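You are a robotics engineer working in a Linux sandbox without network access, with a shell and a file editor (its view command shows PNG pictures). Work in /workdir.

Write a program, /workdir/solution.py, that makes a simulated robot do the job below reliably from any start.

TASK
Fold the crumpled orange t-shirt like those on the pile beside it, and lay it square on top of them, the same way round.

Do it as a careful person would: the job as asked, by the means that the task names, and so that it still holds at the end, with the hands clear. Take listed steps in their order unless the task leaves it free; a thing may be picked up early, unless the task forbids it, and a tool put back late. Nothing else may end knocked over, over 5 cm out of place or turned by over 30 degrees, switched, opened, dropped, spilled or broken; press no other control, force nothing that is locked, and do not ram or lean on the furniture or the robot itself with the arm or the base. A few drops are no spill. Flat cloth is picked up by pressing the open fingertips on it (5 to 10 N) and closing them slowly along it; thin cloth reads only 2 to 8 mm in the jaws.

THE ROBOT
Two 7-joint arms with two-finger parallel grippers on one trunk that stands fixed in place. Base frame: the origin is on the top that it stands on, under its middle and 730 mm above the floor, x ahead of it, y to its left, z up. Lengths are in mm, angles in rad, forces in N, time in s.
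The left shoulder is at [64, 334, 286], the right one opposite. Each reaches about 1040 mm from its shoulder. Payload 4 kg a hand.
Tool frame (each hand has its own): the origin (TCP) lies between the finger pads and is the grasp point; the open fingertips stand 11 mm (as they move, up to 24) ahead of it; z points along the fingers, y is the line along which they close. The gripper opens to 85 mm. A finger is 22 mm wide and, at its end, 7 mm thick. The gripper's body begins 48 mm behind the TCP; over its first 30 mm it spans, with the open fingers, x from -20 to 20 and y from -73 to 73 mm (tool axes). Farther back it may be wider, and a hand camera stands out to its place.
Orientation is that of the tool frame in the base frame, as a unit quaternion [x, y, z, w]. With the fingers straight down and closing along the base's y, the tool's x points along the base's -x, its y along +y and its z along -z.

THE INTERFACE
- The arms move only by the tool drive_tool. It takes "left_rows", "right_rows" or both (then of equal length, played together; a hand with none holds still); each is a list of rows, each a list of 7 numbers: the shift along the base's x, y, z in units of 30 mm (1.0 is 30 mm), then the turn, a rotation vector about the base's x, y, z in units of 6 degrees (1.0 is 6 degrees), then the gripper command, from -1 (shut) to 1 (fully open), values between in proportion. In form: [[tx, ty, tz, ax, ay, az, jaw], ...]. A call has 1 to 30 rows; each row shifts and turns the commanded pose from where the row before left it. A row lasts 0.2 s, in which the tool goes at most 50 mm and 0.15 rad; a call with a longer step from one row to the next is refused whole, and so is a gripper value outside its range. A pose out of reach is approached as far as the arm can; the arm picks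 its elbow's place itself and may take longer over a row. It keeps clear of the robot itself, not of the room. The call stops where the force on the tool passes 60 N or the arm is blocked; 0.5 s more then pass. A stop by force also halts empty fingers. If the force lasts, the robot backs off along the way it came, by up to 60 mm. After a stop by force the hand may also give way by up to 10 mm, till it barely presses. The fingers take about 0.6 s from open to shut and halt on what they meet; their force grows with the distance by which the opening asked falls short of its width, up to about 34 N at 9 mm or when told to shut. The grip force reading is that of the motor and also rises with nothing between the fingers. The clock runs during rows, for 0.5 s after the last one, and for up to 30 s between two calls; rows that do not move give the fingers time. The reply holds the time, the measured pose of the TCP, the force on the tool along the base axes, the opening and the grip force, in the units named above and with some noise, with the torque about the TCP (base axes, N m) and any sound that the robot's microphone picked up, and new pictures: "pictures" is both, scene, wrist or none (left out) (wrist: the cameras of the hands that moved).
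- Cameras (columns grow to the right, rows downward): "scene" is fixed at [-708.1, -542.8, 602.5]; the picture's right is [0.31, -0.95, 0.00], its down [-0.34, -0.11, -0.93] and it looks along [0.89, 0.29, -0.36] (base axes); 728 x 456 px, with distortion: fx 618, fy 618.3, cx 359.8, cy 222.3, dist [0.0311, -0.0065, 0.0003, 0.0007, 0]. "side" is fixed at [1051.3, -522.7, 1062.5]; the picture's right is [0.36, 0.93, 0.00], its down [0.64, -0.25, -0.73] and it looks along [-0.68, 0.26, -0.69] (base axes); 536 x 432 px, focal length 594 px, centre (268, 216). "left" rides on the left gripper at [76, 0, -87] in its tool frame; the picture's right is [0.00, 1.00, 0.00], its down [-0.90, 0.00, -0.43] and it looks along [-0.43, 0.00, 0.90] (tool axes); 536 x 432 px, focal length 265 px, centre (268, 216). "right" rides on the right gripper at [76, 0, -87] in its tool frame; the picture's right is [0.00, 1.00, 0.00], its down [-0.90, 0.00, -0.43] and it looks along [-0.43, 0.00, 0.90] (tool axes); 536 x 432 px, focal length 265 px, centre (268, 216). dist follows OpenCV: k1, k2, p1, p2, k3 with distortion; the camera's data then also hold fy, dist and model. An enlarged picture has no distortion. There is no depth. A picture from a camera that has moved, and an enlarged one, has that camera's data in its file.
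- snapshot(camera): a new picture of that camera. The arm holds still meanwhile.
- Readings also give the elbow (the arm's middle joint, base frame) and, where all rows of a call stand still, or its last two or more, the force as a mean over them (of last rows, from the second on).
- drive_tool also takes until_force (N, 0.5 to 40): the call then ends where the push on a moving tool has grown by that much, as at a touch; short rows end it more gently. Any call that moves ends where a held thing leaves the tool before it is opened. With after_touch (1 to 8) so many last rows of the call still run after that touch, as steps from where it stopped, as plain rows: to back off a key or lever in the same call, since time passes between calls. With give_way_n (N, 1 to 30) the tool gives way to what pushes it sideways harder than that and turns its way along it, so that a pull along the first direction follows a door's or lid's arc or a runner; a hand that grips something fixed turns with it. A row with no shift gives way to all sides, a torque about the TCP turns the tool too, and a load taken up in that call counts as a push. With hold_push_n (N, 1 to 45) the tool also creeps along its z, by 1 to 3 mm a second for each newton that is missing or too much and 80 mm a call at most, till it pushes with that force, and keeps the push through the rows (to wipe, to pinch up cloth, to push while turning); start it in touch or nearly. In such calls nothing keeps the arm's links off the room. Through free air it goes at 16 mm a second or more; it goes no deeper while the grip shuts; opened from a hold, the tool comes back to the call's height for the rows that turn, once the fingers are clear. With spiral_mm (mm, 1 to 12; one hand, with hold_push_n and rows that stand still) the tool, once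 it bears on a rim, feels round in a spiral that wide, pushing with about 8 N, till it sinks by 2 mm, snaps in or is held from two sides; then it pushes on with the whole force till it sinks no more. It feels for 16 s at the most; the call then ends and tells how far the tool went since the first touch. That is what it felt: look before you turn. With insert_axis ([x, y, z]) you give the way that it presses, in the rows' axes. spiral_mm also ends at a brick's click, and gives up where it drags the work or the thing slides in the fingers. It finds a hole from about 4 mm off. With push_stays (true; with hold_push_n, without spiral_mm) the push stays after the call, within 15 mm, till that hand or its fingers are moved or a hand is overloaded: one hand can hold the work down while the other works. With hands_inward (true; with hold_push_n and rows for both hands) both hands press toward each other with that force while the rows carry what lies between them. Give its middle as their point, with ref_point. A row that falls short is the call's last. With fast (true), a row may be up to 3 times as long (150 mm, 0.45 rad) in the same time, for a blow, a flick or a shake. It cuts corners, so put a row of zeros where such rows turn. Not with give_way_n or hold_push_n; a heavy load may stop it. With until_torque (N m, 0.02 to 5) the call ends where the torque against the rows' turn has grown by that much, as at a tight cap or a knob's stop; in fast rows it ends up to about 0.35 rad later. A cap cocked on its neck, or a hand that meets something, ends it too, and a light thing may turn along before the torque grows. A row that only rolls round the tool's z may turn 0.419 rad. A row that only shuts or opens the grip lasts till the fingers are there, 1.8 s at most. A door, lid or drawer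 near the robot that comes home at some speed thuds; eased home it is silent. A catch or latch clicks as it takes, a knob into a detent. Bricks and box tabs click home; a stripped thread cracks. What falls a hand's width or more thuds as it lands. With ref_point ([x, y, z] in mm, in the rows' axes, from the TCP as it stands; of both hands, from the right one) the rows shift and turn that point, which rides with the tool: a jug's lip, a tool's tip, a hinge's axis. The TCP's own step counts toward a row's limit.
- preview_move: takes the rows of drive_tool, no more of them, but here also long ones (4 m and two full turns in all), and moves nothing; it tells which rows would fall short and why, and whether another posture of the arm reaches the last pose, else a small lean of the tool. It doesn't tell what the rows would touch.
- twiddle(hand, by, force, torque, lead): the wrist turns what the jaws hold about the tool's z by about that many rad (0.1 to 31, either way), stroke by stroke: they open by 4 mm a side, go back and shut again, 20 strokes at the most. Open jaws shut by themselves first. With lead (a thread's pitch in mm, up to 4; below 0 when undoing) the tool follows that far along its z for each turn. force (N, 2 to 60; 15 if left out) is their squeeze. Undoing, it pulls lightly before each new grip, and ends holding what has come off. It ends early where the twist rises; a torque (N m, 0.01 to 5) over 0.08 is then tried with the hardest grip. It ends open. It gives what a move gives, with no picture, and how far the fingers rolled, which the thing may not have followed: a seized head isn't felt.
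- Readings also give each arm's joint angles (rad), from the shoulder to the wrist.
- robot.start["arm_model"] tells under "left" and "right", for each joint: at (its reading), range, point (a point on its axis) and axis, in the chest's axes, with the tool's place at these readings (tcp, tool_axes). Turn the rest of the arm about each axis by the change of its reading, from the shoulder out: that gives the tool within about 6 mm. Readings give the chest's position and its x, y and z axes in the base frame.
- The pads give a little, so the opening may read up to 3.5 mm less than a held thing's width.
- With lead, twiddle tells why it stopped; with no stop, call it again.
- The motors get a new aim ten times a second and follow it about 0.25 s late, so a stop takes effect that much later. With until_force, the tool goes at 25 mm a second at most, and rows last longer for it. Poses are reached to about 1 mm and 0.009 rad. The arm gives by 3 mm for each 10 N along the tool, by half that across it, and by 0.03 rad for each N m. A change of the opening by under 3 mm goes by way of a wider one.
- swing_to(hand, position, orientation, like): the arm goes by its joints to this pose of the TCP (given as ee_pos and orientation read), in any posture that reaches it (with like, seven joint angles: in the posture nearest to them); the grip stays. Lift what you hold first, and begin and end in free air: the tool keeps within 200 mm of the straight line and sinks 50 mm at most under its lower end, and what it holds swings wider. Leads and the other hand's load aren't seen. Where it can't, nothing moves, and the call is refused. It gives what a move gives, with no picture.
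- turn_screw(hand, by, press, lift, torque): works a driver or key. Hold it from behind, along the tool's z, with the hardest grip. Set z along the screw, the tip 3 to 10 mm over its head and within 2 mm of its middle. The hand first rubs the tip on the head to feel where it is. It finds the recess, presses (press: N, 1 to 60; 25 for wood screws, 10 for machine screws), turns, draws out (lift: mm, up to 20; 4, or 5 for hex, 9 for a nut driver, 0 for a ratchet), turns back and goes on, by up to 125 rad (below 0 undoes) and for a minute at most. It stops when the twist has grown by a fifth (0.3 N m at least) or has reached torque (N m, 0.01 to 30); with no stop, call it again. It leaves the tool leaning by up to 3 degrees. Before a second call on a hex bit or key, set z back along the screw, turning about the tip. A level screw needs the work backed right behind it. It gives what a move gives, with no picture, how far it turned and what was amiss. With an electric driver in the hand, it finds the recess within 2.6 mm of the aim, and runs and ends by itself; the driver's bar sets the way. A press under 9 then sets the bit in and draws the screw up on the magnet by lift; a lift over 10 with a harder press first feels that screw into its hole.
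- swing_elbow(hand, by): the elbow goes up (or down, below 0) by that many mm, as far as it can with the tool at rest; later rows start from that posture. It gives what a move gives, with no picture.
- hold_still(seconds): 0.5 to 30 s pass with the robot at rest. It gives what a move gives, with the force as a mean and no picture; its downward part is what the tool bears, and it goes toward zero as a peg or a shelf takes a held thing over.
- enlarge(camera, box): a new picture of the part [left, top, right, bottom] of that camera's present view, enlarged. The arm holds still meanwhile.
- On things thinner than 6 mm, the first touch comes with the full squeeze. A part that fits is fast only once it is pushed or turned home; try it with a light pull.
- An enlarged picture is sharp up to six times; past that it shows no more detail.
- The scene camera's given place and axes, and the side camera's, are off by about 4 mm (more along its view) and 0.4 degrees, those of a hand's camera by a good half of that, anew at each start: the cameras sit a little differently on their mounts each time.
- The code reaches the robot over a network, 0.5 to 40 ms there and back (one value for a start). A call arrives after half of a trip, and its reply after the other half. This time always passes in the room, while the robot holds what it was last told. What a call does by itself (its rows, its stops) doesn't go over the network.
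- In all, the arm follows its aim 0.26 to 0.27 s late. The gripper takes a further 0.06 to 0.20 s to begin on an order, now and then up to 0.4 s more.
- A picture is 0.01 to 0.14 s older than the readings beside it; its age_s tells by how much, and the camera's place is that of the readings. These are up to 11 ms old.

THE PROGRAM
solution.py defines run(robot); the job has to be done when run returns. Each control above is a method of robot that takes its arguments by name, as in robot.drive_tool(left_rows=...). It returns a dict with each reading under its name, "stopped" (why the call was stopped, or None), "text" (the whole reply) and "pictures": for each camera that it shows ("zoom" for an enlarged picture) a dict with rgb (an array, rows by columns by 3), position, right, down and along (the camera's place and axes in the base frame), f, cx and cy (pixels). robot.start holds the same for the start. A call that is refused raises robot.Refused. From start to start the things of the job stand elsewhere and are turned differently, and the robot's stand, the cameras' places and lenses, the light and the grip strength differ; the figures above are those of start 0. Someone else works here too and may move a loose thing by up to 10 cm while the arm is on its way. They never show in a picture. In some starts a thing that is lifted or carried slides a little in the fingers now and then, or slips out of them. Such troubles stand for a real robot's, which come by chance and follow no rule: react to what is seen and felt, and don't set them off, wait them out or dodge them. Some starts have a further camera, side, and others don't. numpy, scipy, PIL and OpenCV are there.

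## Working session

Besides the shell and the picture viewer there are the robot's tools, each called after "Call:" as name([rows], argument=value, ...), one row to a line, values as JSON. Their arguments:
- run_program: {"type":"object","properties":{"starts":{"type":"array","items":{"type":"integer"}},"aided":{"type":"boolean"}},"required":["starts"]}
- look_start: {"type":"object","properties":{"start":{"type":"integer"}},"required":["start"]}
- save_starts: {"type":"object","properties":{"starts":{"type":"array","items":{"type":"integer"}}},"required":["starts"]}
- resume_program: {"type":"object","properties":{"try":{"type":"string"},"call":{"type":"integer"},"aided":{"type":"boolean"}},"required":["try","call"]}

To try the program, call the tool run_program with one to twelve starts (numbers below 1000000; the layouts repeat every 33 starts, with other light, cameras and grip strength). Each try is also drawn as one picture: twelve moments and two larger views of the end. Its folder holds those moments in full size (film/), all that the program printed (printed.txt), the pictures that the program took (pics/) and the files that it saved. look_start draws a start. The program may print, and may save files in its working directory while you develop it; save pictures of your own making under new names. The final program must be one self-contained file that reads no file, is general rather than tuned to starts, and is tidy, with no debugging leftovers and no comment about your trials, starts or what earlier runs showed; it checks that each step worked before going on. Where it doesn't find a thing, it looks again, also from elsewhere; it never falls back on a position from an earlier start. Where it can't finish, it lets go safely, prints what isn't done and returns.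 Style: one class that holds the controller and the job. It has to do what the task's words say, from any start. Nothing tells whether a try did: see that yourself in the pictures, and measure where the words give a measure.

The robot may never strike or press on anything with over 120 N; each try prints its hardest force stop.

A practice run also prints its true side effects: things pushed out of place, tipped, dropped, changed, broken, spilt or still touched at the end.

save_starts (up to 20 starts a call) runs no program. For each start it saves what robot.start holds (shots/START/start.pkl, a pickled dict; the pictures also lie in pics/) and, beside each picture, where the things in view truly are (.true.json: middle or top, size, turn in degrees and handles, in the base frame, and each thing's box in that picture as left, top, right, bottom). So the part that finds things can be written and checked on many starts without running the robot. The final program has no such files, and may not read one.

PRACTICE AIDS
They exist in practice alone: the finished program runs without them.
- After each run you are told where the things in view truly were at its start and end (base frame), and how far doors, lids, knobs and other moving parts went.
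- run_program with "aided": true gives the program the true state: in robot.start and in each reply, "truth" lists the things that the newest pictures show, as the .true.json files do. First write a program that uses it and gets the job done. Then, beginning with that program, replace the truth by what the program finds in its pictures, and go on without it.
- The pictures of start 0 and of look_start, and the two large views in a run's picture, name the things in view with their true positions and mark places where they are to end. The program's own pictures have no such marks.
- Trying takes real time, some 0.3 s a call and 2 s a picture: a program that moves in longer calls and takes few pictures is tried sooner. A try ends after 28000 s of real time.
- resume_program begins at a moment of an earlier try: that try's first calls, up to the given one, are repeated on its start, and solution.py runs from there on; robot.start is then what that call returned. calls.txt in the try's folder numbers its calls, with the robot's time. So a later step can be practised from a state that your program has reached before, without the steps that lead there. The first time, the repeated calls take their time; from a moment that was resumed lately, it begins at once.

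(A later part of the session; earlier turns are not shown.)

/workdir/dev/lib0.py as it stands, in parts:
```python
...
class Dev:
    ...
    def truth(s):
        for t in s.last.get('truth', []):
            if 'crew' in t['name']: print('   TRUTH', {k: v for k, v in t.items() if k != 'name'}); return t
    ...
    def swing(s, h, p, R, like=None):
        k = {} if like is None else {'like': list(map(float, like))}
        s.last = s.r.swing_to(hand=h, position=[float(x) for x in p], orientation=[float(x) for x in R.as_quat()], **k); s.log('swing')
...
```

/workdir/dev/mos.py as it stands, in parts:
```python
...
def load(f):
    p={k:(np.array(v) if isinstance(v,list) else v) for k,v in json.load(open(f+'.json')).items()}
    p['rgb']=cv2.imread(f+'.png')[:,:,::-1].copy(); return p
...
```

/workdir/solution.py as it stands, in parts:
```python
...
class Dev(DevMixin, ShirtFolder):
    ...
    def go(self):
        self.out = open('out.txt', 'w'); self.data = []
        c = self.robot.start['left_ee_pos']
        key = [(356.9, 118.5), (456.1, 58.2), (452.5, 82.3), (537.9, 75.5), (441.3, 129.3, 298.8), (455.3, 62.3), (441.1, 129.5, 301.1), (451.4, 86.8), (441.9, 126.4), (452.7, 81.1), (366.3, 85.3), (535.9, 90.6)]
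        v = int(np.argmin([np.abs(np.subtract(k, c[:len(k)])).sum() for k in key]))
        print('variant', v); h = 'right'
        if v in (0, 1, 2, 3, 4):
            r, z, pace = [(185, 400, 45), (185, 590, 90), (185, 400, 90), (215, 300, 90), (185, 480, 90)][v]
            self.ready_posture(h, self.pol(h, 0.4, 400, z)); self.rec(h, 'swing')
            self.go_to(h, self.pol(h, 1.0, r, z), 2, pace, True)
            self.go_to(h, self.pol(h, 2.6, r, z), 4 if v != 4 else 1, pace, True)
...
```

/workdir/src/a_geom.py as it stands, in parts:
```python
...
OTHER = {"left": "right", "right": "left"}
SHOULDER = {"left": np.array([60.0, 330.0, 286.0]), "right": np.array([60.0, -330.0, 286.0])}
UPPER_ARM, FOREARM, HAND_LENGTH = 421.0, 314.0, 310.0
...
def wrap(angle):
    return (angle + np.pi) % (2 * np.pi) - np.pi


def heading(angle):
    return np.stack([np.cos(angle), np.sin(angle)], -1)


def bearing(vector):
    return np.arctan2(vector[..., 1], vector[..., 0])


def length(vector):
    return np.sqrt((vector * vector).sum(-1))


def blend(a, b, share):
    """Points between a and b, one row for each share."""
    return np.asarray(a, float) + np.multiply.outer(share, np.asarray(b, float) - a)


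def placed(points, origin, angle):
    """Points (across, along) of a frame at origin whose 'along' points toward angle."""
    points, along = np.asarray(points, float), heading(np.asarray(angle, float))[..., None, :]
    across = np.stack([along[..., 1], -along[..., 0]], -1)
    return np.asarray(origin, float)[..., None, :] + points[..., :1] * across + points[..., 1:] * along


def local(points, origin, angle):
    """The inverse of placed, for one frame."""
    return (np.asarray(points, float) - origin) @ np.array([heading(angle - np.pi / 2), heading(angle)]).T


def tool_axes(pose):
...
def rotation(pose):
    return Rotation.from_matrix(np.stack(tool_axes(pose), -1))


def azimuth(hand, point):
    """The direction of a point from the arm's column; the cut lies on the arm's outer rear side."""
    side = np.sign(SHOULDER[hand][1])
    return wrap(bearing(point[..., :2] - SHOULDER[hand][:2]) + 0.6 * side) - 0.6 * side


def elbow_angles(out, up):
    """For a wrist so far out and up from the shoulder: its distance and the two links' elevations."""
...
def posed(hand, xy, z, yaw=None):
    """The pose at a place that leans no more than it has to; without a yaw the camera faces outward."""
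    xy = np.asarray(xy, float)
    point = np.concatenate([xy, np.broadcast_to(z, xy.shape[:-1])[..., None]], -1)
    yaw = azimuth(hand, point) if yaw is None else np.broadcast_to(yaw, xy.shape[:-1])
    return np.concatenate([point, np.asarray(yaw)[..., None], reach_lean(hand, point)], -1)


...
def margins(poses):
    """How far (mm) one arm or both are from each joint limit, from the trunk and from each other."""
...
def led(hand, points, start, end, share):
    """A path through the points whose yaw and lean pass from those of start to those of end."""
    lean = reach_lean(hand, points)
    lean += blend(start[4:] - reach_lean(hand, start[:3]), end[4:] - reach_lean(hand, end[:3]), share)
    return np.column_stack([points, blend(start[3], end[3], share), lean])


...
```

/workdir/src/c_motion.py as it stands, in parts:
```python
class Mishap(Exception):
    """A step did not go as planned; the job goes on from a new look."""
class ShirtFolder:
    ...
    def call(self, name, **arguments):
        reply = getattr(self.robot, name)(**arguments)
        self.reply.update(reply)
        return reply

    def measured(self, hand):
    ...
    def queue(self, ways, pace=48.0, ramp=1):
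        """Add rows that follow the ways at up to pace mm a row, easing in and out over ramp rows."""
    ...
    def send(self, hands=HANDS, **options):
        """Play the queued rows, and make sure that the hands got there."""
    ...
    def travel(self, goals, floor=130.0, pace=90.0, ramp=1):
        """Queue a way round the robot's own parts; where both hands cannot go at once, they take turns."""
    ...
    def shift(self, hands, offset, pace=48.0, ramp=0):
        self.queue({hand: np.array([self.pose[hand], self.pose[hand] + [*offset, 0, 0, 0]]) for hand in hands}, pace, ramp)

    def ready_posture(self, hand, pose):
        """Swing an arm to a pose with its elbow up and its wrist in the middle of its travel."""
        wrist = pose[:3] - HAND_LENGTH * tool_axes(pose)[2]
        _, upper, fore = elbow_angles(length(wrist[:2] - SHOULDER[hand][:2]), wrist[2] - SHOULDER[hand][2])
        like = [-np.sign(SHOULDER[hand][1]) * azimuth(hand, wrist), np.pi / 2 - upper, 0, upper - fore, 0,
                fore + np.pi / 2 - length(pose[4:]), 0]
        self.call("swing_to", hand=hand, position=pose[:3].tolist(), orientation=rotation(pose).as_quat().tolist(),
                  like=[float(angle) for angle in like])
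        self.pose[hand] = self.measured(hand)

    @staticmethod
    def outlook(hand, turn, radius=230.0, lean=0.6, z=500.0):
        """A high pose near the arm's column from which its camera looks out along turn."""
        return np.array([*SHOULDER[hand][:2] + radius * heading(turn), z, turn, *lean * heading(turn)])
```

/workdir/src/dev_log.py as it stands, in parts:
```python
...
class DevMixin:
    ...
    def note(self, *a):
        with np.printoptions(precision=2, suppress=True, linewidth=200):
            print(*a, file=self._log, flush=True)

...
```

View /workdir/dev/o.png

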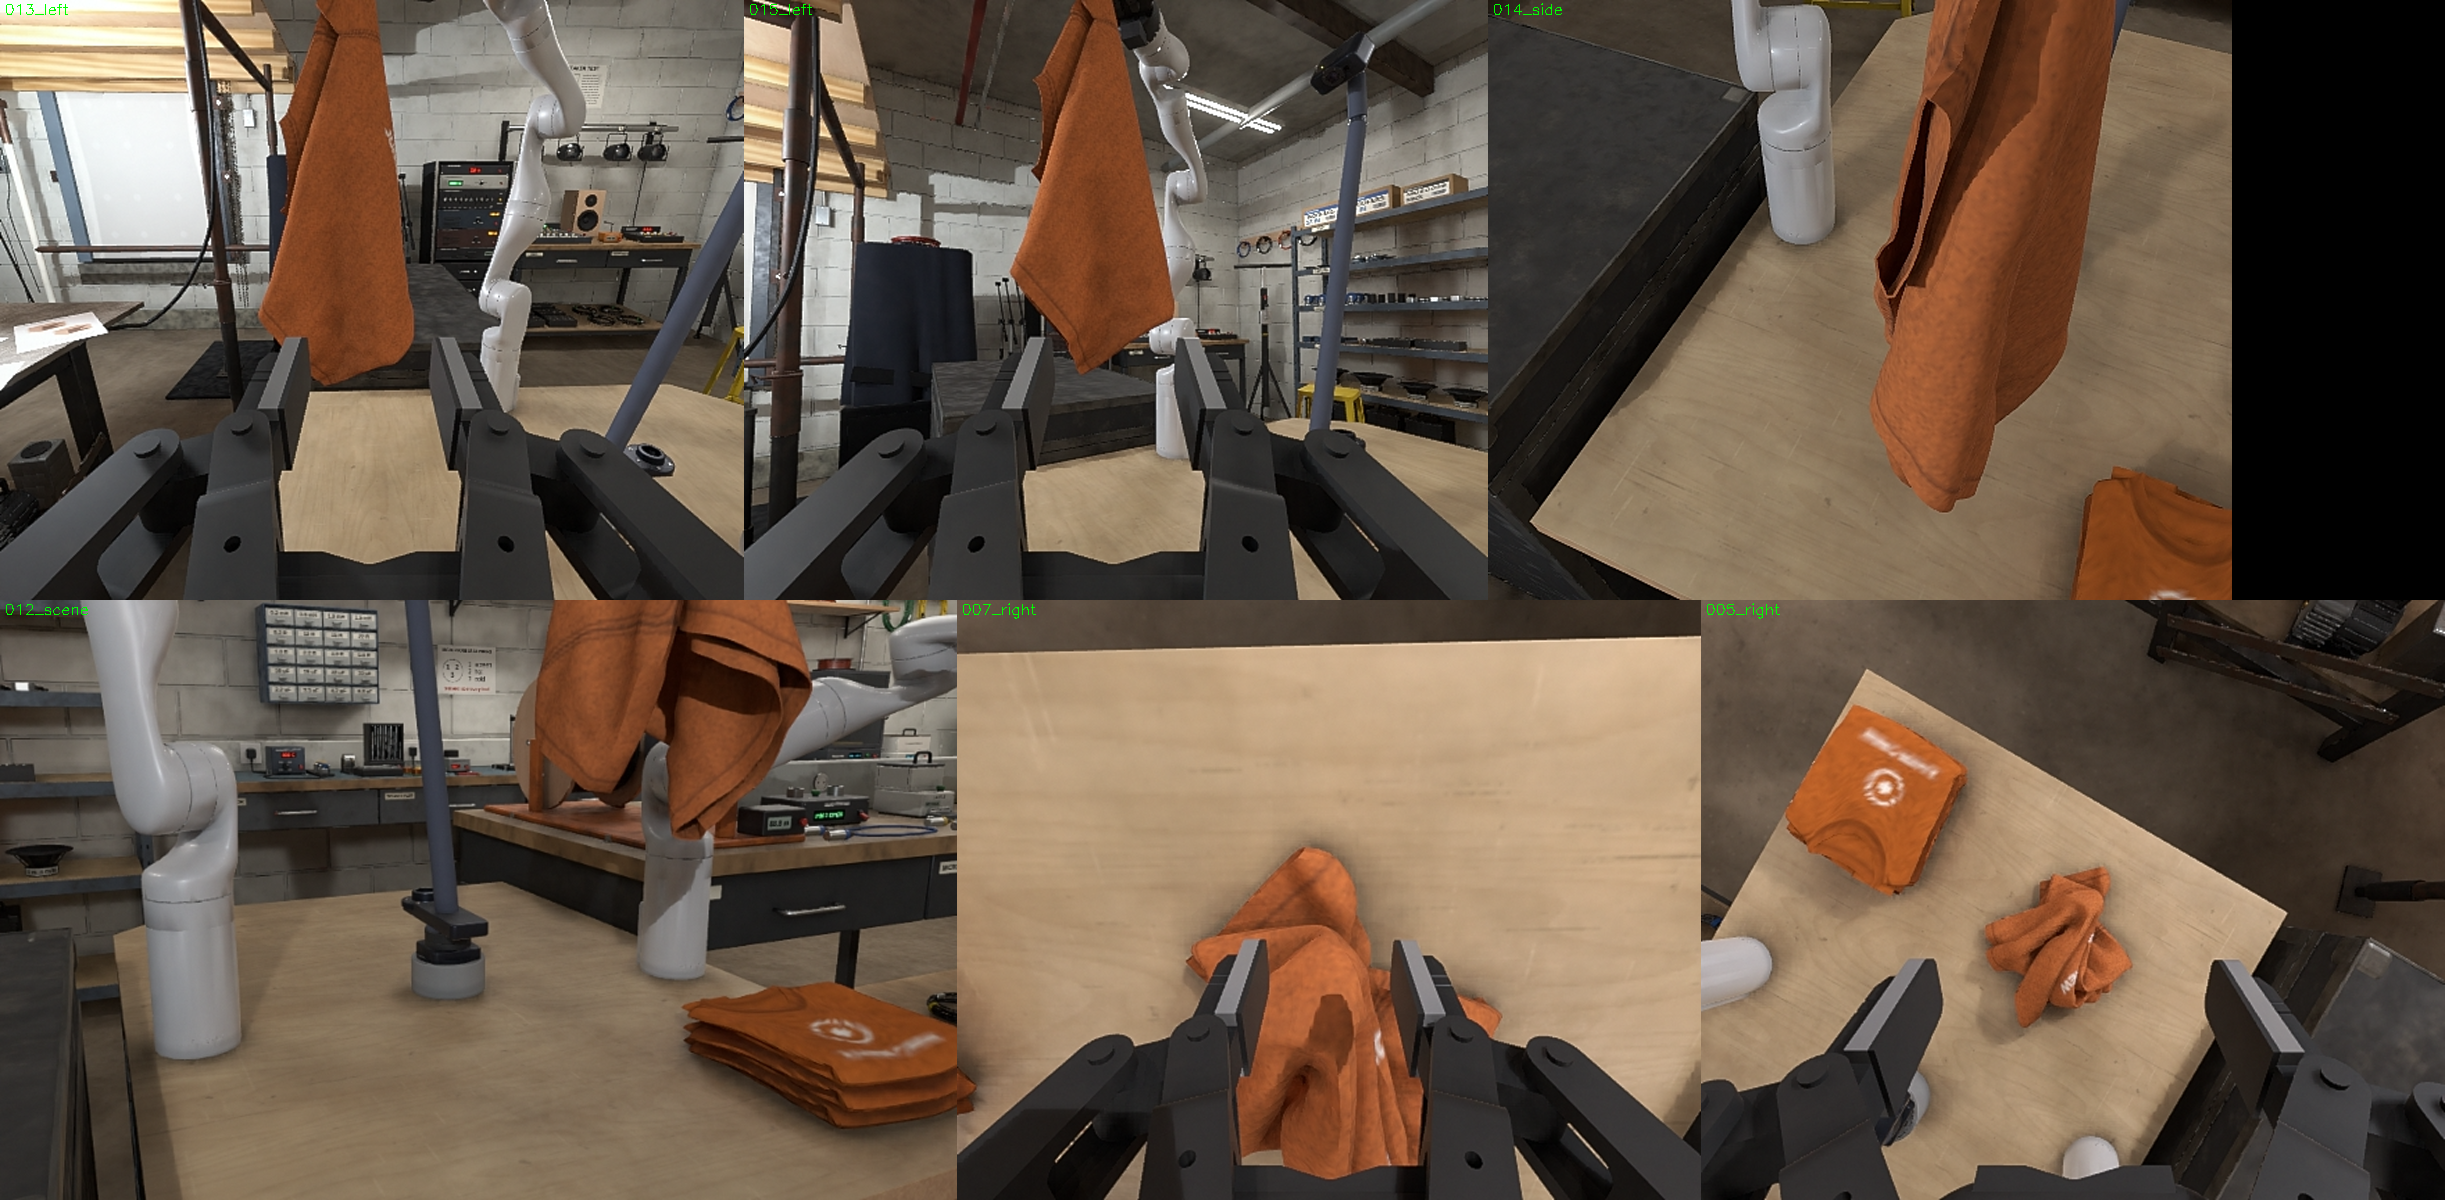

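```bash
cd /workdir; cat > dev/mock.py <<'EOF'
"""A cheap stand-in for the robot: perfect arms, a one-layer cloth without self-contact, flat-shaded pictures."""
import os
os.environ['OMP_NUM_THREADS'] = os.environ['OPENBLAS_NUM_THREADS'] = '1'
import numpy as np, cv2, pickle, scipy.sparse as sp
from scipy.spatial import Delaunay
from scipy.spatial.transform import Rotation as Rot
cv2.setNumThreads(1)
HANDS = ('left', 'right')
HALF = [(0, 0), (70, 0), (160, -30), (270, -100), (218, -198), (170, -175), (170, -480), (0, -480)]
KEY = [(-170, -480), (170, -480), (270, -100), (-270, -100), (0, 0)]
# robot place in the table frame and its turn
LAY = {}
for s in (2, 6, 18, 21, 25, 26, 30): LAY[s] = (-303, -248, 0)
for s in (4, 5, 8, 9, 10, 12, 14, 16, 20, 22, 28, 31, 32): LAY[s] = (-403, -247, 0)
LAY.update({11: (-503, -247, 0), 0: (-303, -298, 45), 17: (-404, -298, 45), 24: (-253, -297, 45), 27: (-353, -298, 45), 19: (-703, -348, 45),
            29: (-603, -347, 45), 3: (-753, -398, 45), 13: (-753, -398, 45), 15: (-753, -298, 45), 1: (-703, -247, -45), 23: (-503, -247, -45), 7: (-203, -148, -90)})
TABLE = np.array([(180, 150), (180, -650), (-885, -650), (-1020, -515), (-1020, 150)], float)


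def R2(a): return np.array([[np.cos(a), -np.sin(a)], [np.sin(a), np.cos(a)]])


def mesh(h=24):
    out = np.array(HALF[1:-1] + [(-x, y) for x, y in HALF[-2:0:-1]], float)
    pts = []
    for a, b in zip(out, np.roll(out, -1, 0)):
        n = max(1, round(np.linalg.norm(b - a) / h)); pts += [a + (b - a) * i / n for i in range(n)]
    c = out.astype(np.float32)
    for j, y in enumerate(np.arange(-10, -480, -h * .87)):
        for x in np.arange(-288, 290, h) + (j % 2) * h / 2:
            if cv2.pointPolygonTest(c, (float(x), float(y)), True) > h * .55: pts.append((x, y))
    pts = np.array(pts); tri = Delaunay(pts).simplices
    tri = np.array([t for t in tri if cv2.pointPolygonTest(c, tuple(map(float, pts[t].mean(0))), True) > 2])
    return pts, tri


class Cloth:
    def __init__(self, bend=60.):
        self.uv, self.tri = mesh(); n = self.n = len(self.uv); self.dt = dt = .0125
        ed = {}
        for t in self.tri:
            for i in range(3): ed.setdefault(tuple(sorted((t[i], t[(i + 1) % 3]))), []).append(t[(i + 2) % 3])
        E = np.array(list(ed)); m = len(E)
        self.D = sp.csr_matrix((np.tile([1., -1], m), (np.repeat(np.arange(m), 2), E.ravel())), (m, n)); self.DT = self.D.T.tocsr()
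        self.L = np.linalg.norm(self.D @ self.uv, axis=1); B = np.zeros((n, n))
        for (a, b), o in ed.items():
            if len(o) == 2:
                ids = [a, b, *o]; w = np.linalg.svd(np.vstack([self.uv[ids].T, np.ones(4)]))[2][-1]; B[np.ix_(ids, ids)] += np.outer(w, w)
        self.k = 60.; self.A = np.eye(n) + self.k * (self.DT @ self.D).toarray() + bend * dt * dt * 200 * B
        self.pins = {}; self.inv = {}; self.key = [int(np.argmin(np.linalg.norm(self.uv - k, axis=1))) for k in KEY]
        self.x = np.column_stack([self.uv, np.full(n, 2.)]); self.v = np.zeros((n, 3)); self.air = np.zeros(n); self.t = 0; self.calm = 0

    def step(self, targets, ground):
        dt = self.dt; ids = np.concatenate([p[0] for p in self.pins.values()] + [np.zeros(0, int)]); key = tuple(ids)
        if key not in self.inv:
            A = self.A.copy(); A[ids, ids] += 3000; self.inv = {key: np.linalg.inv(A).astype(np.float32)}
        y = self.x + dt * self.v * .985; y[:, 2] -= 9810 * dt * dt; base = y.copy()
        for h, (i, off) in self.pins.items(): base[i] += 3000 * (targets[h][0] + off @ targets[h][1].T)
        g = ground(self.x); lam = getattr(self, 'lam', np.zeros((self.n, 3))); x = self.x + dt * self.v
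        for it in range(8):
            d = self.D @ x; d *= (self.k * self.L / np.sqrt((d * d).sum(1) + 1e-9))[:, None]
            x = self.x + self.inv[key] @ (base + lam + self.DT @ d - self.Ax).astype(np.float32) if it else None
            if x is None:
                self.Ax = self.A @ self.x; self.Ax[ids] += 3000 * self.x[ids]
                x = self.x + self.inv[key] @ (base + lam + self.DT @ d - self.Ax).astype(np.float32)
            lam[:, 2] = np.maximum(0, lam[:, 2] + 1.5 * (g - x[:, 2])); lam[:, :2] -= 1.5 * (x - self.x)[:, :2]
            lam[:, :2] *= np.minimum(1, .6 * lam[:, 2] / np.sqrt((lam[:, :2] ** 2).sum(1) + 1e-12))[:, None]
        x[:, 2] = np.maximum(x[:, 2], np.minimum(g, self.x[:, 2] + 6) - 1)
        self.lam = lam; self.v = (x - self.x) / dt; self.x = x; self.t += dt; self.air[x[:, 2] > g + 18] = self.t


class Refused(Exception): pass


class Robot:
    Refused = Refused

    def __init__(self, start, S=None, render=None, seed=0):
        self.S, self.render, self.rng = S, render, np.random.default_rng(seed + start)
        s0 = pickle.load(open(f'/workdir/shots/{start % 33}/start.pkl', 'rb')); x, y, a = LAY[start % 33]; a = np.radians(a)
        self.to_base = lambda p: (np.asarray(p, float) - (x, y)) @ R2(a)
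        self.table, self.pile, self.pile_yaw = self.to_base(TABLE), self.to_base((0, 0)), -a
        self.p = {h: np.array(s0[h + '_ee_pos'], float) for h in HANDS}; self.r = {h: Rot.from_quat(s0[h + '_orientation']) for h in HANDS}
        self.w = {h: 85. for h in HANDS}; self.t = 0; self.awake_t = 0; self.awake = False; self.worst = []; self.frames = []; self.ncall = 0; self.hook = None
        self.c = c = Cloth()
        import json, glob
        tr = [t for f in glob.glob(f'/workdir/shots/{start % 33}/pics/*.true.json') for t in (lambda j: j if isinstance(j, list) else j.get('things', j.get('truth')))(json.load(open(f))) if 'crew' in t['name']][0]
        cen, tip = np.array(tr['centre'][:2]), np.array(tr['own_corners'][3][:2]); u = (tip - cen) / np.linalg.norm(tip - cen)
        # a heap: zigzag pleats both ways, with one sleeve sticking out
        d = c.uv - KEY[3]; e1 = np.array([.8, -.6]); s, n = d @ e1, d @ np.array([.6, .8])
        zig = lambda v, w: w / 2 - np.abs((v + w / 2) % (2 * w) - w)
        al = np.where(s < 150, 150 - s, zig(s - 150, 170)); ac = zig(n, 190)
        c.x = np.column_stack([cen + al[:, None] * u + ac[:, None] * np.array([-u[1], u[0]]), 3 + s * .06 + np.abs(n) * .05 * (s > 80)])
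        self.start = self.reply(None, HANDS); self.start['pictures'] = self.pictures(HANDS) if render else {}

    def ground(self, x):
        q = (x[:, :2] - self.pile) @ R2(self.pile_yaw); g = np.where((np.abs(q[:, 0]) < 122) & (np.abs(q[:, 1]) < 107), 64., 2.)
        return g

    def off_table(self):
        t = self.table.astype(np.float32); return max(-cv2.pointPolygonTest(t, tuple(map(float, p[:2])), True) for p in self.c.x[::3] if p[2] < 30) if (self.c.x[::3, 2] < 30).any() else -99

    def pictures(self, cams): return {h: self.render(self, h) for h in cams} if self.render else {}

    def reply(self, pictures, moved):
        c = self.c; r = {'stopped': None, 'text': '', 't': round(self.t, 1), 'pictures': self.pictures(moved) if pictures in ('wrist', 'both') else {}}
        for h in HANDS:
            held = h in c.pins
            r.update({h + '_ee_pos': self.p[h].round(1).tolist(), h + '_orientation': self.r[h].as_quat().tolist(), h + '_width': max(self.w[h], 3. if held else .1),
                      h + '_grasp_force': 35. * (self.w[h] < 3), h + '_wrist_force': [0, 0, 0], h + '_joint angles': [0] * 7, h + '_elbow': [0, 0, 0]})
        box = cv2.boxPoints(cv2.minAreaRect(c.x[:, :2].astype(np.float32)))
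        r['truth'] = [{'name': 'crew', 'centre': c.x.mean(0).round().tolist(), 'own_corners': c.x[c.key[:4]].round().tolist(), 'neck': c.x[c.key[4]].round().tolist(),
                       'corners': np.column_stack([box, 0 * box[:, 0]]).round().tolist(), 'lies_open': .9, 'top_z': c.x[:, 2].max().round()},
                      {'name': 'folded', 'centre': [*self.pile, 52], 'yaw': 90 + np.degrees(self.pile_yaw)}]
        return r

    def check(self):
        S = self.S
        if S is None: return
        poses = {}
        for h in HANDS:
            f = S.ShirtFolder.__new__(S.ShirtFolder); f.reply = {h + '_ee_pos': self.p[h], h + '_orientation': self.r[h].as_quat()}; poses[h] = f.measured(h)
        m = S.margins(poses)
        if m.min() < -3: self.worst.append((self.ncall, round(self.t, 1), int(m.argmin()), round(m.min())))

    def advance(self, goals, dur):
        c = self.c; n = max(1, round(dur / c.dt)); start = {h: (self.p[h].copy(), self.r[h]) for h in HANDS}
        if c.pins: c.calm = 0
        if self.awake and c.calm < 80:
            rv = {h: (goals[h][1] * start[h][1].inv()).as_rotvec() for h in goals}
            for i in range(1, n + 1):
                tg = {h: (start[h][0] + (goals[h][0] - start[h][0]) * i / n, (Rot.from_rotvec(rv[h] * i / n) * start[h][1]).as_matrix()) if h in goals else (start[h][0], start[h][1].as_matrix()) for h in c.pins}
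                c.step(tg, self.ground); c.calm += 1
        for h in goals: self.p[h], self.r[h] = goals[h]
        self.t += dur; self.awake_t += dur * self.awake; self.check()

    def jaw(self, h, w):
        c = self.c
        if w < 3 <= self.w[h]:
            M = self.r[h].as_matrix(); loc = (c.x - self.p[h]) @ M
            i = np.where((np.abs(loc[:, 0]) < 17) & (np.abs(loc[:, 1]) < self.w[h] / 2 + 2) & (loc[:, 2] < 30) & (loc[:, 2] > -10))[0]
            if len(i):
                off = loc[i].copy(); off[:, 2] = np.minimum(off[:, 2], 21) - (self.w[h] / 2 - np.abs(off[:, 1])); off[:, 1] *= .15
                c.pins[h] = (i, off); self.awake = True
        if w > 8 and h in c.pins: del c.pins[h]
        self.w[h] = w

    def drive_tool(self, left_rows=None, right_rows=None, pictures=None, fast=False, hold_push_n=None, until_force=None):
        rows = {h: np.array(r, float) for h, r in (('left', left_rows), ('right', right_rows)) if r is not None}; self.ncall += 1
        n = {len(r) for r in rows.values()}; assert len(n) == 1 and 1 <= min(n) <= 30, n
        assert not (fast and hold_push_n)
        for r in rows.values():
            assert np.isfinite(r).all() and np.abs(r[:, 6]).max() <= 1
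            assert np.linalg.norm(r[:, :3], axis=1).max() * 30 <= 50 * (3 if fast else 1) and np.radians(np.linalg.norm(r[:, 3:6], axis=1).max() * 6) <= .15 * (3 if fast else 1), r
        if hold_push_n:
            for h in rows:
                z = self.r[h].apply([0, 0, 1]); gap = self.p[h][2] - 24 * -z[2] - self.ground(self.p[h][None])[0] + 2
                self.advance({h: (self.p[h] + z * gap / -z[2], self.r[h])}, max(.1, gap / 20))
        for i in range(min(n)):
            goals = {h: (self.p[h] + 30 * r[i, :3], Rot.from_rotvec(r[i, 3:6] * 6, degrees=True) * self.r[h]) for h, r in rows.items()}
            dw = max(abs((r[i, 6] + 1) * 42.5 - self.w[h]) for h, r in rows.items()); still = all(np.abs(r[i, :6]).max() < 1e-6 for r in rows.values())
            for h, r in rows.items():
                self.jaw(h, (r[i, 6] + 1) * 42.5)
                if goals[h][0][2] < 12: self.worst.append((self.ncall, 'table', h, goals[h][0].round()))
            self.advance(goals, .7 if still and dw > 2 else .2)
            if self.hook: self.hook(self)
        self.advance({}, .5); self.frames.append((self.ncall, self.t, self.c.x.copy(), self.c.air.copy(), {h: self.p[h].copy() for h in HANDS}))
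        return self.reply(pictures, list(rows))

    def swing_to(self, hand, position, orientation, like=None):
        S = self.S; f = S.ShirtFolder.__new__(S.ShirtFolder); ends = []; self.ncall += 1
        for p, q in ((self.p[hand], self.r[hand].as_quat()), (position, orientation)):
            f.reply = {hand + '_ee_pos': p, hand + '_orientation': q}; ends.append(f.measured(hand))
        ends = np.array(ends); base = S.SHOULDER[hand][:2]; az = S.azimuth(hand, ends); rad = S.length(ends[:, :2] - base)
        dur = 1 + max(abs(az[1] - az[0]), abs(np.diff(ends[:, 3] - az)[0])) / .4; n = round(dur / .2)
        for s in (1 - np.cos(np.pi * np.arange(1, n + 1) / n)) / 2:
            pose = S.blend(*ends, s); a = S.blend(*az, s); pose[:2] = base + S.blend(*rad, s) * S.heading(a)
            pose[4:] = S.blend(R2(a - az[0]) @ ends[0, 4:], R2(a - az[1]) @ ends[1, 4:], s)
            self.advance({hand: (pose[:3], S.rotation(pose))}, .2)
        return self.reply(None, [])

    def snapshot(self, camera):
        self.t += .05; r = self.reply(None, [])
        if camera in HANDS: r['pictures'] = self.pictures([camera])
        return r

    def enlarge(self, camera, box):
        self.t += .05; r = self.reply(None, [])
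        if self.render: r['pictures'] = {'zoom': self.render(self, camera, box)}
        return r

    def hold_still(self, seconds):
        self.advance({}, seconds); return self.reply(None, [])

    def film(self, path, pick=None, cols=8, scale=5.):
        tiles = []
        for k, t, x, air, p in (self.frames if pick is None else [self.frames[i] for i in pick]):
            px = lambda q: (np.stack([800 - q[..., 1], 1000 - q[..., 0]], -1) / scale).astype(np.int32)
            im = np.full((int(1800 / scale), int(1600 / scale), 3), 60, np.uint8); cv2.fillPoly(im, [px(self.table)], (120, 165, 200))
            cv2.fillPoly(im, [px(self.pile + np.array([(122, 107), (122, -107), (-122, -107), (-122, 107)]) @ R2(self.pile_yaw).T)], (30, 60, 150))
            T = self.c.tri; nz = np.cross(x[T[:, 1]] - x[T[:, 0]], x[T[:, 2]] - x[T[:, 0]])[:, 2]
            for i in np.lexsort((x[T, 2].mean(1), air[T].mean(1))):
                col = (45, 100, 220) if nz[i] > 0 else (160, 90, 60)
                if self.c.uv[T[i], 1].mean() > -40 and abs(self.c.uv[T[i], 0].mean()) < 70: col = (0, 255, 255)
                cv2.fillConvexPoly(im, px(x[T[i]]), col)
            for c in ((60, 330), (60, -330), (0, 0)): cv2.circle(im, tuple(map(int, px(np.array(c, float)))), int(46 / scale), (230, 230, 230), -1)
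            for h, c in zip(HANDS, ((60, 330), (60, -330))):
                cv2.line(im, tuple(map(int, px(np.array(c, float)))), tuple(map(int, px(p[h]))), (255, 255, 255), 1); cv2.putText(im, '%d' % p[h][2], tuple(map(int, px(p[h]))), 0, .35, (0, 255, 0))
            cv2.putText(im, f'#{k} {t:.0f}s', (3, 14), 0, .45, (255, 255, 255)); tiles.append(im)
        while len(tiles) % cols: tiles.append(0 * tiles[0])
        cv2.imwrite(path, np.vstack([np.hstack(tiles[i:i + cols]) for i in range(0, len(tiles), cols)]))
EOF
head -c 600 shots/4/pics/000_left.true.json; ls shots/4/pics
```

```text
{"time_s": 0.0, "things": [{"name": "orange junior crew t-shirt", "centre": [345.0, -110.0, 26.0], "corners": [[375.0, -226.0, 3.0], [494.0, -102.0, 8.0], [316.0, 16.0, 6.0], [211.0, -112.0, 30.0]], "top_z": 80.0, "own_corners": [[324.0, -54.0, 6.0], [370.0, -82.0, 2.0], [311.0, -118.0, 1.0], [491.0, -114.0, 7.0]], "lies_open": 0.2, "neck": [382.0, -151.0, 2.0], "box": [43, 28, 200, 219]}, {"name": "folded orange t-shirt", "centre": [403.0, 247.0, 52.0], "size": [215.0, 244.0, 21.0], "yaw": 90.0, "tilt": 0, "foot_top_z": [41.0, 62.0], "box": [284, 93, 434, 243]}, {"name": "folded orange t-shir000_left.json
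000_left.png
000_left.true.json
000_right.json
000_right.png
000_right.true.json
000_scene.json
000_scene.png
000_scene.true.json
000_side.json
000_side.png
000_side.true.json
```

```bash
cd /workdir; python3 - <<'EOF'
s=open('src/c_motion.py').read()
a=s.index("    def ready_posture"); b=s.index("    @staticmethod\n    def outlook")
s=s[:a]+'''    def swing(self, hand, pose):
        """Go by the joints to a pose, and arrive with the elbow up."""
        wrist, side = pose[:3] - HAND_LENGTH * tool_axes(pose)[2], -np.sign(SHOULDER[hand][1])
        _, upper, fore = elbow_angles(length(wrist[:2] - SHOULDER[hand][:2]), wrist[2] - SHOULDER[hand][2])
        turn = azimuth(hand, wrist)
        like = [side * turn, np.pi / 2 - upper, 0, upper - fore, 0, fore + np.pi / 2 - length(pose[4:]), side * (pose[3] - turn)]
        reply = self.call("swing_to", hand=hand, position=pose[:3].tolist(), orientation=rotation(pose).as_quat().tolist(),
                          like=[float(angle) for angle in like])
        self.pose[hand] = self.measured(hand)
        if reply["stopped"]:
            raise Mishap(reply["stopped"])

    def follow(self, paths, pace=48.0, ramp=1, yaws=None):
        """Queue a way along points for each hand; they keep their yaw unless given another."""
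        ways = {}
        for hand, points in paths.items():
            start = self.pose[hand]
            points = np.vstack([start[:3], points])
            points = ndimage.zoom(points, (max(1, 24 / len(points)), 1), order=1)
            end = posed(hand, points[-1, :2], points[-1, 2], (yaws or {}).get(hand, start[3]))
            ways[hand] = led(hand, points, start, end, np.linspace(0, 1, len(points)))
        self.queue(ways, pace, ramp)

'''+s[b:]
open('src/c_motion.py','w').write(s)
EOF
cat > dev/e5.py <<'EOF'


VARIANTS = [('right', .6, 'A', 'H1', 'K1', 'hold'), ('right', .6, 'B', 'H1', 'K1', 'pos'), ('right', .6, 'C', 'H2', 'K1', 'hold'),
            ('right', .6, 'D', 'H3', 'K1', 'pos'), ('right', .75, 'A', 'H3', 'K1', 'pos'), ('right', .75, 'B', 'H2', 'K2', 'hold'),
            ('right', .75, 'C', 'H1', 'K2', 'pos'), ('right', .75, 'E', 'H1', 'K1', 'hold'), ('right', .9, 'A', 'H2', 'K1', 'hold'),
            ('right', .9, 'B', 'H3', 'K2', 'pos'), ('right', .48, 'A', 'F4', '', 'hold'), ('left', .6, 'B', 'H1', 'K1', 'hold')]
SG = {'left': 1, 'right': -1}


def unit(v):
    return v / length(v)


class Dev(DevMixin, ShirtFolder):
    def pts(self):
        return np.array(self.truth['own_corners'] + [self.truth['neck']], float)

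    def shot(self, tag):
        self.note('SHOT', tag, self._n)
        for cam in ('scene', 'side'):
            if cam in self.robot.start['pictures']: self.call('snapshot', camera=cam)

    def grip_pose(self, h, xy, closing, want=None, z=24.):
        az = azimuth(h, np.asarray(xy, float)); yaw = az + wrap(2 * (closing + np.pi / 2 - az)) / 2
        if want is not None and np.cos(yaw - want) < 0: yaw = az + wrap(yaw + np.pi - az)
        p = posed(h, xy, z, yaw)
        if length(p[4:]) > .1: p[3] = az; p[2] = z * np.cos(length(p[4:])) + 10 * np.sin(length(p[4:]))
        return p

    def pinch(self, grips, opening=42., others=None, extra=0., floor=110.):
        for attempt in range(2):
            for h in grips: self.jaw[h] = opening
            up = np.array([0, 0, 70., 0, 0, 0])
            self.travel({**(others or {}), **{h: g + up for h, g in grips.items()}}, floor)
            mode = self.mode if not attempt else 'slow'
            for f in (.5, .18, 0):
                self.step({h: g + f * up + [0, 0, extra - 3 * (mode == 'pos') * (f == 0), 0, 0, 0] for h, g in grips.items()})
            if mode == 'pos':
                self.step()
                for h in grips: self.jaw[h] = 0.
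                self.step(); self.send()
            else:
                self.send()
                for w in ((0,) if mode == 'hold' else (.66, .33, 0)):
                    for h in grips: self.jaw[h] = w * opening
                    self.step()
                self.send(list(grips), hold_push_n=7)
            grips = {h: g for h, g in grips.items() if self.reply[h + '_width'] < 1.2}
            if not grips: return
            self.note('MISSED', list(grips)); others = None; opening += 16
            for h in grips: self.jaw[h] = opening
            self.shift(list(grips), (0, 0, 40))
        raise Mishap('nothing in the jaws')

    def release(self, hands, opening=46.):
        self.step()
        for h in hands: self.jaw[h] = opening
        self.step(); self.shift(hands, (0, 0, 60), 35)

    def look_pose(self, h, x=-390):
        return np.array([x, 250 * SG[h], 470, -1.57 * SG[h], 0, -.45 * SG[h]])

    def look(self, tag, hands=HANDS):
        for h in hands: self.jaw[h] = 85.
        self.travel({h: self.look_pose(h) for h in hands}, 130); self.send(pictures='wrist'); self.shot(tag)

    def arc(self, h, to, height, z=32.):
        s = np.linspace(0, 1, 25)[1:]; p = self.pose[h]
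        return np.column_stack([blend(p[:2], to, s), blend(p[2], z, s) + height * np.sin(np.pi * s) ** .9])

    def held(self, hands):
        for h in hands:
            if self.reply[h + '_width'] < 1.0: raise Mishap('slipped ' + h)

    def gate(self, h, az, z, rel=0.):
        az *= -SG[h]
        return posed(h, SHOULDER[h][:2] + 190 * heading(az), z, az + rel)

    def spread(self, one, frac):
        two = OTHER[one]; s = SG[one]
        self.swing(two, self.gate(two, 0.9, 450)); self.swing(two, self.gate(two, 2.6, 450))
        self.travel({two: posed(two, (-260, -s * 330), 450)}, 400); self.send()
        self.swing(one, self.outlook(one, -.6 * s, 330, .5, 450)); self.call('snapshot', camera=one)
        c, tip = np.array(self.truth['centre'][:2]), self.pts()[3, :2]; u = unit(tip - c)
        self.pinch({one: self.grip_pose(one, tip - 20 * u, bearing(u) + np.pi / 2)})
        p = self.pose[one]; g = self.gate(one, 1.0, 590)
        self.follow({one: [[*(c * .6 + .4 * p[:2]), 220], [*(c * .6 + .4 * g[:2]), 480], g[:3]]}, 80, 2, {one: g[3]}); self.send(); self.held([one])
        self.swing(one, self.gate(one, 2.6, 590)); self.shot('gate')
        self.follow({one: [[-300, s * 130, 620], [-420, -s * 90, 620]]}, 70, 2); self.step(); self.step()
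        self.follow({one: [[-340, s * 290, 290]]}, 48, 1, {one: s * -1.57})
        self.jaw[two] = 85.; self.travel({two: self.look_pose(two) + [0, -s * 60, 0, 0, 0, 0]}, 400)
        self.send(pictures='wrist'); self.shot('trail'); self.held([one])
        P = self.pts(); far = P[np.argmax(length(P[:, :2] - self.pose[one][:2])), :2]; u = unit(far - self.pose[one][:2])
        if length(far - P[1, :2]) > 1: self.note('TAIL IS NOT b'); far = P[1, :2]
        self.pinch({two: self.grip_pose(two, far - 20 * u, bearing(u) + np.pi / 2)})
        self.follow({one: [[-450, s * 265, 390], [-640, s * 262, 410]], two: [[-470, -s * 200, 300], [-640, -s * 262, 410]]}, 70, 1, {one: s * -1.57, two: s * 1.57})
        self.send(); self.shot('diagonal'); self.held(HANDS)
        self.follow({h: [[-215, SG[h] * 262, 32]] for h in HANDS}); self.release(HANDS); self.look('diagonal down')
        for attempt in range(2):
            P = self.pts()[:, :2]; neck = P[4]; grips = {}
            for h, i in ((one, 3), (two, 2)):
                e = unit(P[i] - neck); n = np.array([-e[1], e[0]]); n *= np.sign(n @ (np.array(self.truth['centre'][:2]) - neck))
                grips[h] = self.grip_pose(h, neck + frac * (P[i] - neck) + n * (22 - 28 * (1 - frac) * (not attempt or 1)), bearing(n))
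            half = min(length(grips[one][:2] - grips[two][:2]) / 2 + 4, 270 * frac); self.note('half span', half)
            self.pinch(grips)
            hang = 505 - 75 * frac ** 2; mid = (self.pose[one][:2] + self.pose[two][:2]) / 2
            x0, x1 = (-680, -680 + hang + 25) if s < 0 else (-160, -160 - hang + 55)
            yaws = {h: -1.57 * SG[h] for h in HANDS}
            turn = {h: self.pose[h][:2] - mid for h in HANDS}
            self.follow({h: [[*(mid + [60, 0] + half * unit(turn[h] + [0, SG[h] * half])), 300], [(mid[0] + x0) / 2, SG[h] * half, hang - 10], [x0, SG[h] * half, hang + 10]] for h in HANDS}, 65, 2, yaws)
            self.send(); self.shot('shoulders'); self.held(HANDS)
            self.follow({h: [[x1, SG[h] * half, 32]] for h in HANDS}); self.release(HANDS); self.look('flat')
            P = self.pts()[:, :2]
            if length(P[0] - P[1]) > 240 and length(P[4] - (P[0] + P[1]) / 2) > 380: return
            raise Mishap('not flat')

    def fold(self, side, halfv):
        P = self.pts()[:, :2]; hem = (P[0] + P[1]) / 2; neck = (P[4] + 0)
        ang = bearing(neck - hem); L = length(neck - hem); Q = local(P, hem, ang); self.note('frame', hem, ang, L, Q)
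        W = lambda x, y: placed([(x, y)], hem, ang)[0]
        X = 105; hand_of = {sx: ('left' if W(sx * 100, 200)[1] > W(-sx * 100, 200)[1] else 'right') for sx in (1, -1)}
        pts = {}
        for sx in (1, -1):
            c = max(Q[:2], key=lambda q: q[0] * sx); t = max(Q[2:4], key=lambda q: q[0] * sx)
            pts[sx] = {'hem': c + (-20 * sx, 22), 'sleeve': t + (-42 * sx, -33), 'mid': np.array([c[0] - 18 * sx, L * .33]), 'pit': np.array([c[0] - 14 * sx, L * .56])}

        def turn_in(jobs, lean=0.):
            self.pinch({h: self.grip_pose(h, W(*pts[sx][k]), ang + np.pi / 2, want=ang + (np.pi if k != 'sleeve' else 0) if len({j[0] for j in jobs.values()}) < len(jobs) else None) for h, (sx, k) in jobs.items()},
                       others={h: self.look_pose(h) + [60, SG[h] * 60, -150, 0, 0, 0] for h in HANDS if h not in jobs}, floor=150)
            paths = {}
            for h, (sx, k) in jobs.items():
                m, y = pts[sx][k]; d = abs(m) - X
                paths[h] = self.arc(h, W(sx * (X - d + 8), y), max(.75 * d, 35))
            before = dict(self.pose)
            if lean:
                ways = {h: led(h, np.vstack([before[h][:3], paths[h]]), before[h], np.array([*paths[h][-1], before[h][3], *(lean * unit(paths[h][-1, :2] - before[h][:2]))]), np.linspace(0, 1, 25)) for h in jobs}
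                self.queue(ways, 40, 1)
            else: self.follow(paths, 40)
            self.release(list(jobs)); self.send(pictures='wrist')

        both = lambda k: turn_in({hand_of[sx]: (sx, k) for sx in (1, -1)}, .3)
        each = lambda k: [turn_in({hand_of[sx]: (sx, k)}) for sx in (1, -1)]
        if side == 'A':
            for sx in (1, -1):
                near, far = ('sleeve', 'hem') if neck[0] > hem[0] else ('hem', 'sleeve')
                turn_in({hand_of[sx]: (sx, near), hand_of[-sx]: (sx, far)})
                if sx == 1: self.look('one side')
        else:
            first, second = {'B': ('sleeve', 'hem'), 'C': ('mid', 'sleeve'), 'D': ('hem', 'sleeve'), 'E': ('pit', 'hem')}[side]
            (each if first in ('sleeve', 'pit') else both)(first); self.look(first)
            (each if second == 'sleeve' else both)(second)
        self.look('strip')
        if halfv == 'F4':
            h = 'left'; self.pinch({h: self.grip_pose(h, W(0, L - 22), ang)}, 50., others={'right': posed('right', (-300, -300), 400)})
            return h, L
        y0, y1 = (L - 30, 42) if halfv != 'H3' else (24, L - 40)
        if halfv == 'H2':
            hands = {'left': 0}; y0 = L - 22; y1 = 34
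        else: hands = {hand_of[sx]: sx * 76 for sx in (1, -1)}
        self.pinch({h: self.grip_pose(h, W(x, y0), ang, want=ang - np.sign(x) * np.pi / 2 if x else None) for h, x in hands.items()}, 52., extra=2)
        self.follow({h: self.arc(h, W(x, y1), 175, 38) for h, x in hands.items()}, 45); self.release(list(hands)); self.look('packet')
        fold_y = L / 2 + (6 if halfv != 'H3' else -6); sgn = 1 if halfv != 'H3' else -1
        if self.kind == 'K1': y = fold_y - sgn * 24
        else: y = 24 if halfv != 'H3' else L - 24
        h = 'left'; self.pinch({h: self.grip_pose(h, W(0, y), ang)}, 64., others={'right': posed('right', (-300, -300), 400)}, extra=2)
        out = ang + (0 if (self.kind == 'K1') == (sgn > 0) else np.pi)   # direction from the packet toward the grip
        self.chest = out + (np.pi if halfv != 'H3' else 0); self.out = out
        return h, 225.

    def place(self, h, hang, halfv):
        p = self.pose[h]; pile = np.array(self.true_pile['centre'][:2]); z = hang + 115
        if halfv == 'F4':
            P = self.pts()[:, :2]; self.out = bearing(P[4] - (P[0] + P[1]) / 2); self.chest = self.out; z = 585
        toward = p[:2] - .6 * min(hang, 300) * heading(self.out)
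        rel = np.sign(wrap(p[3] - azimuth(h, p))) * 1.57; g = self.gate(h, 2.6, z, rel)
        self.follow({h: [[*toward, .8 * hang], [*(toward + g[:2]) / 2, z], g[:3]]}, 55, 2, {h: g[3]}); self.send(); self.shot('hanging packet'); self.held([h])
        self.swing(h, self.gate(h, .7, z, rel))
        go = 1 if self.kind == 'K1' else -1    # the grip ends at this end of the pile (+x is the fold end)
        want = np.pi if go > 0 else 0.          # the chest faces the trailing side
        if halfv == 'F4': want = 0.
        az = azimuth(h, pile); yaw = az + wrap(p[3] + want - self.chest - az)
        if halfv == 'F4':
            self.follow({h: [[pile[0] - 135, pile[1], 62 + hang + 15]]}, 60, 1, {h: yaw}); self.send(); self.shot('over pile')
            self.follow({h: [[pile[0] + 125, pile[1], 62 + hang / 2 + 10]]}); self.follow({h: [[pile[0] - 98, pile[1], 106]]})
        else:
            self.follow({h: [[pile[0] - go * 135, pile[1], z]]}, 60, 1, {h: yaw}); self.send(); self.shot('over pile')
            a = np.linspace(0, np.pi / 2, 12)
            self.follow({h: np.column_stack([pile[0] + go * (-135 + 233 * np.sin(a) ** 1.3), 0 * a + pile[1], 98 + (hang - 15) * np.cos(a) ** 1.3])}, 40)
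        self.release([h], 60.); self.jaw[h] = 85.
        self.travel({h: np.array([pile[0] - 60, pile[1], 380, 0, .4, 0])}, 200); self.send(pictures='wrist'); self.shot('end')

    def go(self):
        c = self.robot.start['left_ee_pos']
        key = [(356.9, 118.5), (456.1, 58.2), (452.5, 82.3), (537.9, 75.5), (441.3, 129.3, 298.8), (455.3, 62.3), (441.1, 129.5, 301.1), (451.4, 86.8), (441.9, 126.4), (452.7, 81.1), (366.3, 85.3), (535.9, 90.6)]
        v = int(np.argmin([np.abs(np.subtract(k, c[:len(k)])).sum() for k in key]))
        one, frac, side, halfv, self.kind, self.mode = VARIANTS[v]; print('variant', v, VARIANTS[v])
        try:
            if one == 'left': self.swing('left', self.outlook('left', .45, 300))
            self.spread(one, frac)
            self.place(*self.fold(side, halfv), halfv)
        except Exception as e:
            self.note(_tb.format_exc()); print('ENDED', repr(e)[:150])
            self.shot('mishap')


def run(robot):
    Dev(robot).go()
EOF
cat > dev/rm.py <<'EOF'
import sys,os,time,importlib.util
sys.path.insert(0,'/workdir/dev')
import mock, numpy as np
spec=importlib.util.spec_from_file_location('S','/workdir/solution.py'); S=importlib.util.module_from_spec(spec); spec.loader.exec_module(S)
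render=None
if os.environ.get('R'):
    from render import render
for s in map(int,sys.argv[1:]):
    d=f'/tmp/mock/{s}'; os.makedirs(d,exist_ok=True); os.chdir(d); t=time.time()
    r=mock.Robot(s,S,render); S.run(r)
    w={}
    for e in r.worst:
        k=(e[0],e[2]); w[k]=min(w.get(k,0),e[3]) if e[1]!='table' else 'table'
    print(f'start {s}: t={r.t:.0f} awake={r.awake_t:.0f} calls={r.ncall} wall={time.time()-t:.0f}',w,flush=True)
    if r.frames: r.film(d+'/film.png')
EOF
cat src/a_geom.py src/c_motion.py src/dev_log.py dev/e5.py > solution.py; python3 dev/rm.py 4; tail -12 /tmp/mock/4/log.txt | cut -c1-250
```

```text
variant 0 ('right', 0.6, 'A', 'H1', 'K1', 'hold')
ENDED Mishap('no free way for the arms')
start 4: t=34 awake=9 calls=8 wall=1 {(1, 23): -24, (2, 23): -24, (3, 23): -24, (4, 23): -23}
Traceback (most recent call last):
  File "/workdir/solution.py", line 558, in go
    self.spread(one, frac)
    ~~~~~~~~~~~^^^^^^^^^^^
  File "/workdir/solution.py", line 450, in spread
    self.jaw[two] = 85.; self.travel({two: self.look_pose(two) + [0, -s * 60, 0, 0, 0, 0]}, 400)
                         ~~~~~~~~~~~^^^^^^^^^^^^^^^^^^^^^^^^^^^^^^^^^^^^^^^^^^^^^^^^^^^^^^^^^^^^
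  File "/workdir/solution.py", line 294, in travel
    raise Mishap("no free way for the arms")
S.Mishap: no free way for the arms

SHOT mishap 9
```

```bash
cd /workdir; python3 - <<'EOF'
s=open('dev/e5.py').read()
s=s.replace("return np.array([x, 250 * SG[h], 470, -1.57 * SG[h], 0, -.45 * SG[h]])","return self.outlook(h, -2.55 * SG[h], 310, .55, 470)")
s=s.replace("self.look_pose(two) + [0, -s * 60, 0, 0, 0, 0]","self.look_pose(two)")
s=s.replace("self.look_pose(h) + [60, SG[h] * 60, -150, 0, 0, 0]","self.park(h)")
s=s.replace("posed('right', (-300, -300), 400)","self.park('right')")
s=s.replace("self.travel({two: posed(two, (-260, -s * 330), 450)}, 400)","self.travel({two: self.park(two, 450)}, 400)")
s=s.replace("    def look(self","    def park(self, h, z=330):\n        return posed(h, (-200, 285 * SG[h]), z)\n\n    def look(self")
open('dev/e5.py','w').write(s)
EOF
cat src/a_geom.py src/c_motion.py src/dev_log.py dev/e5.py > solution.py; python3 dev/rm.py 4; tail -12 /tmp/mock/4/log.txt | cut -c1-250
```

```text
variant 0 ('right', 0.6, 'A', 'H1', 'K1', 'hold')
ENDED Mishap('not flat')
start 4: t=65 awake=41 calls=17 wall=3 {(1, 23): -24, (2, 23): -24, (3, 23): -24, (4, 23): -23, (9, 28): -7, (9, 27): -20}
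     ! 
     TRUTH {'centre': [-225.0, 53.0, 11.0], 'own_corners': [[-331.0, 118.0, 9.0], [-273.0, 294.0, 5.0], [-107.0, 264.0, 2.0], [-216.0, -256.0, 36.0]], 'neck': [-227.0, 15.0, 3.0], 'corners': [[-425.0, -219.0, -0.0], [-180.0, -262.0, -0.0], [-89.0, 26
SHOT flat 18
Traceback (most recent call last):
  File "/workdir/solution.py", line 561, in go
    self.spread(one, frac)
    ~~~~~~~~~~~^^^^^^^^^^^
  File "/workdir/solution.py", line 477, in spread
    raise Mishap('not flat')
S.Mishap: not flat

SHOT mishap 18
```

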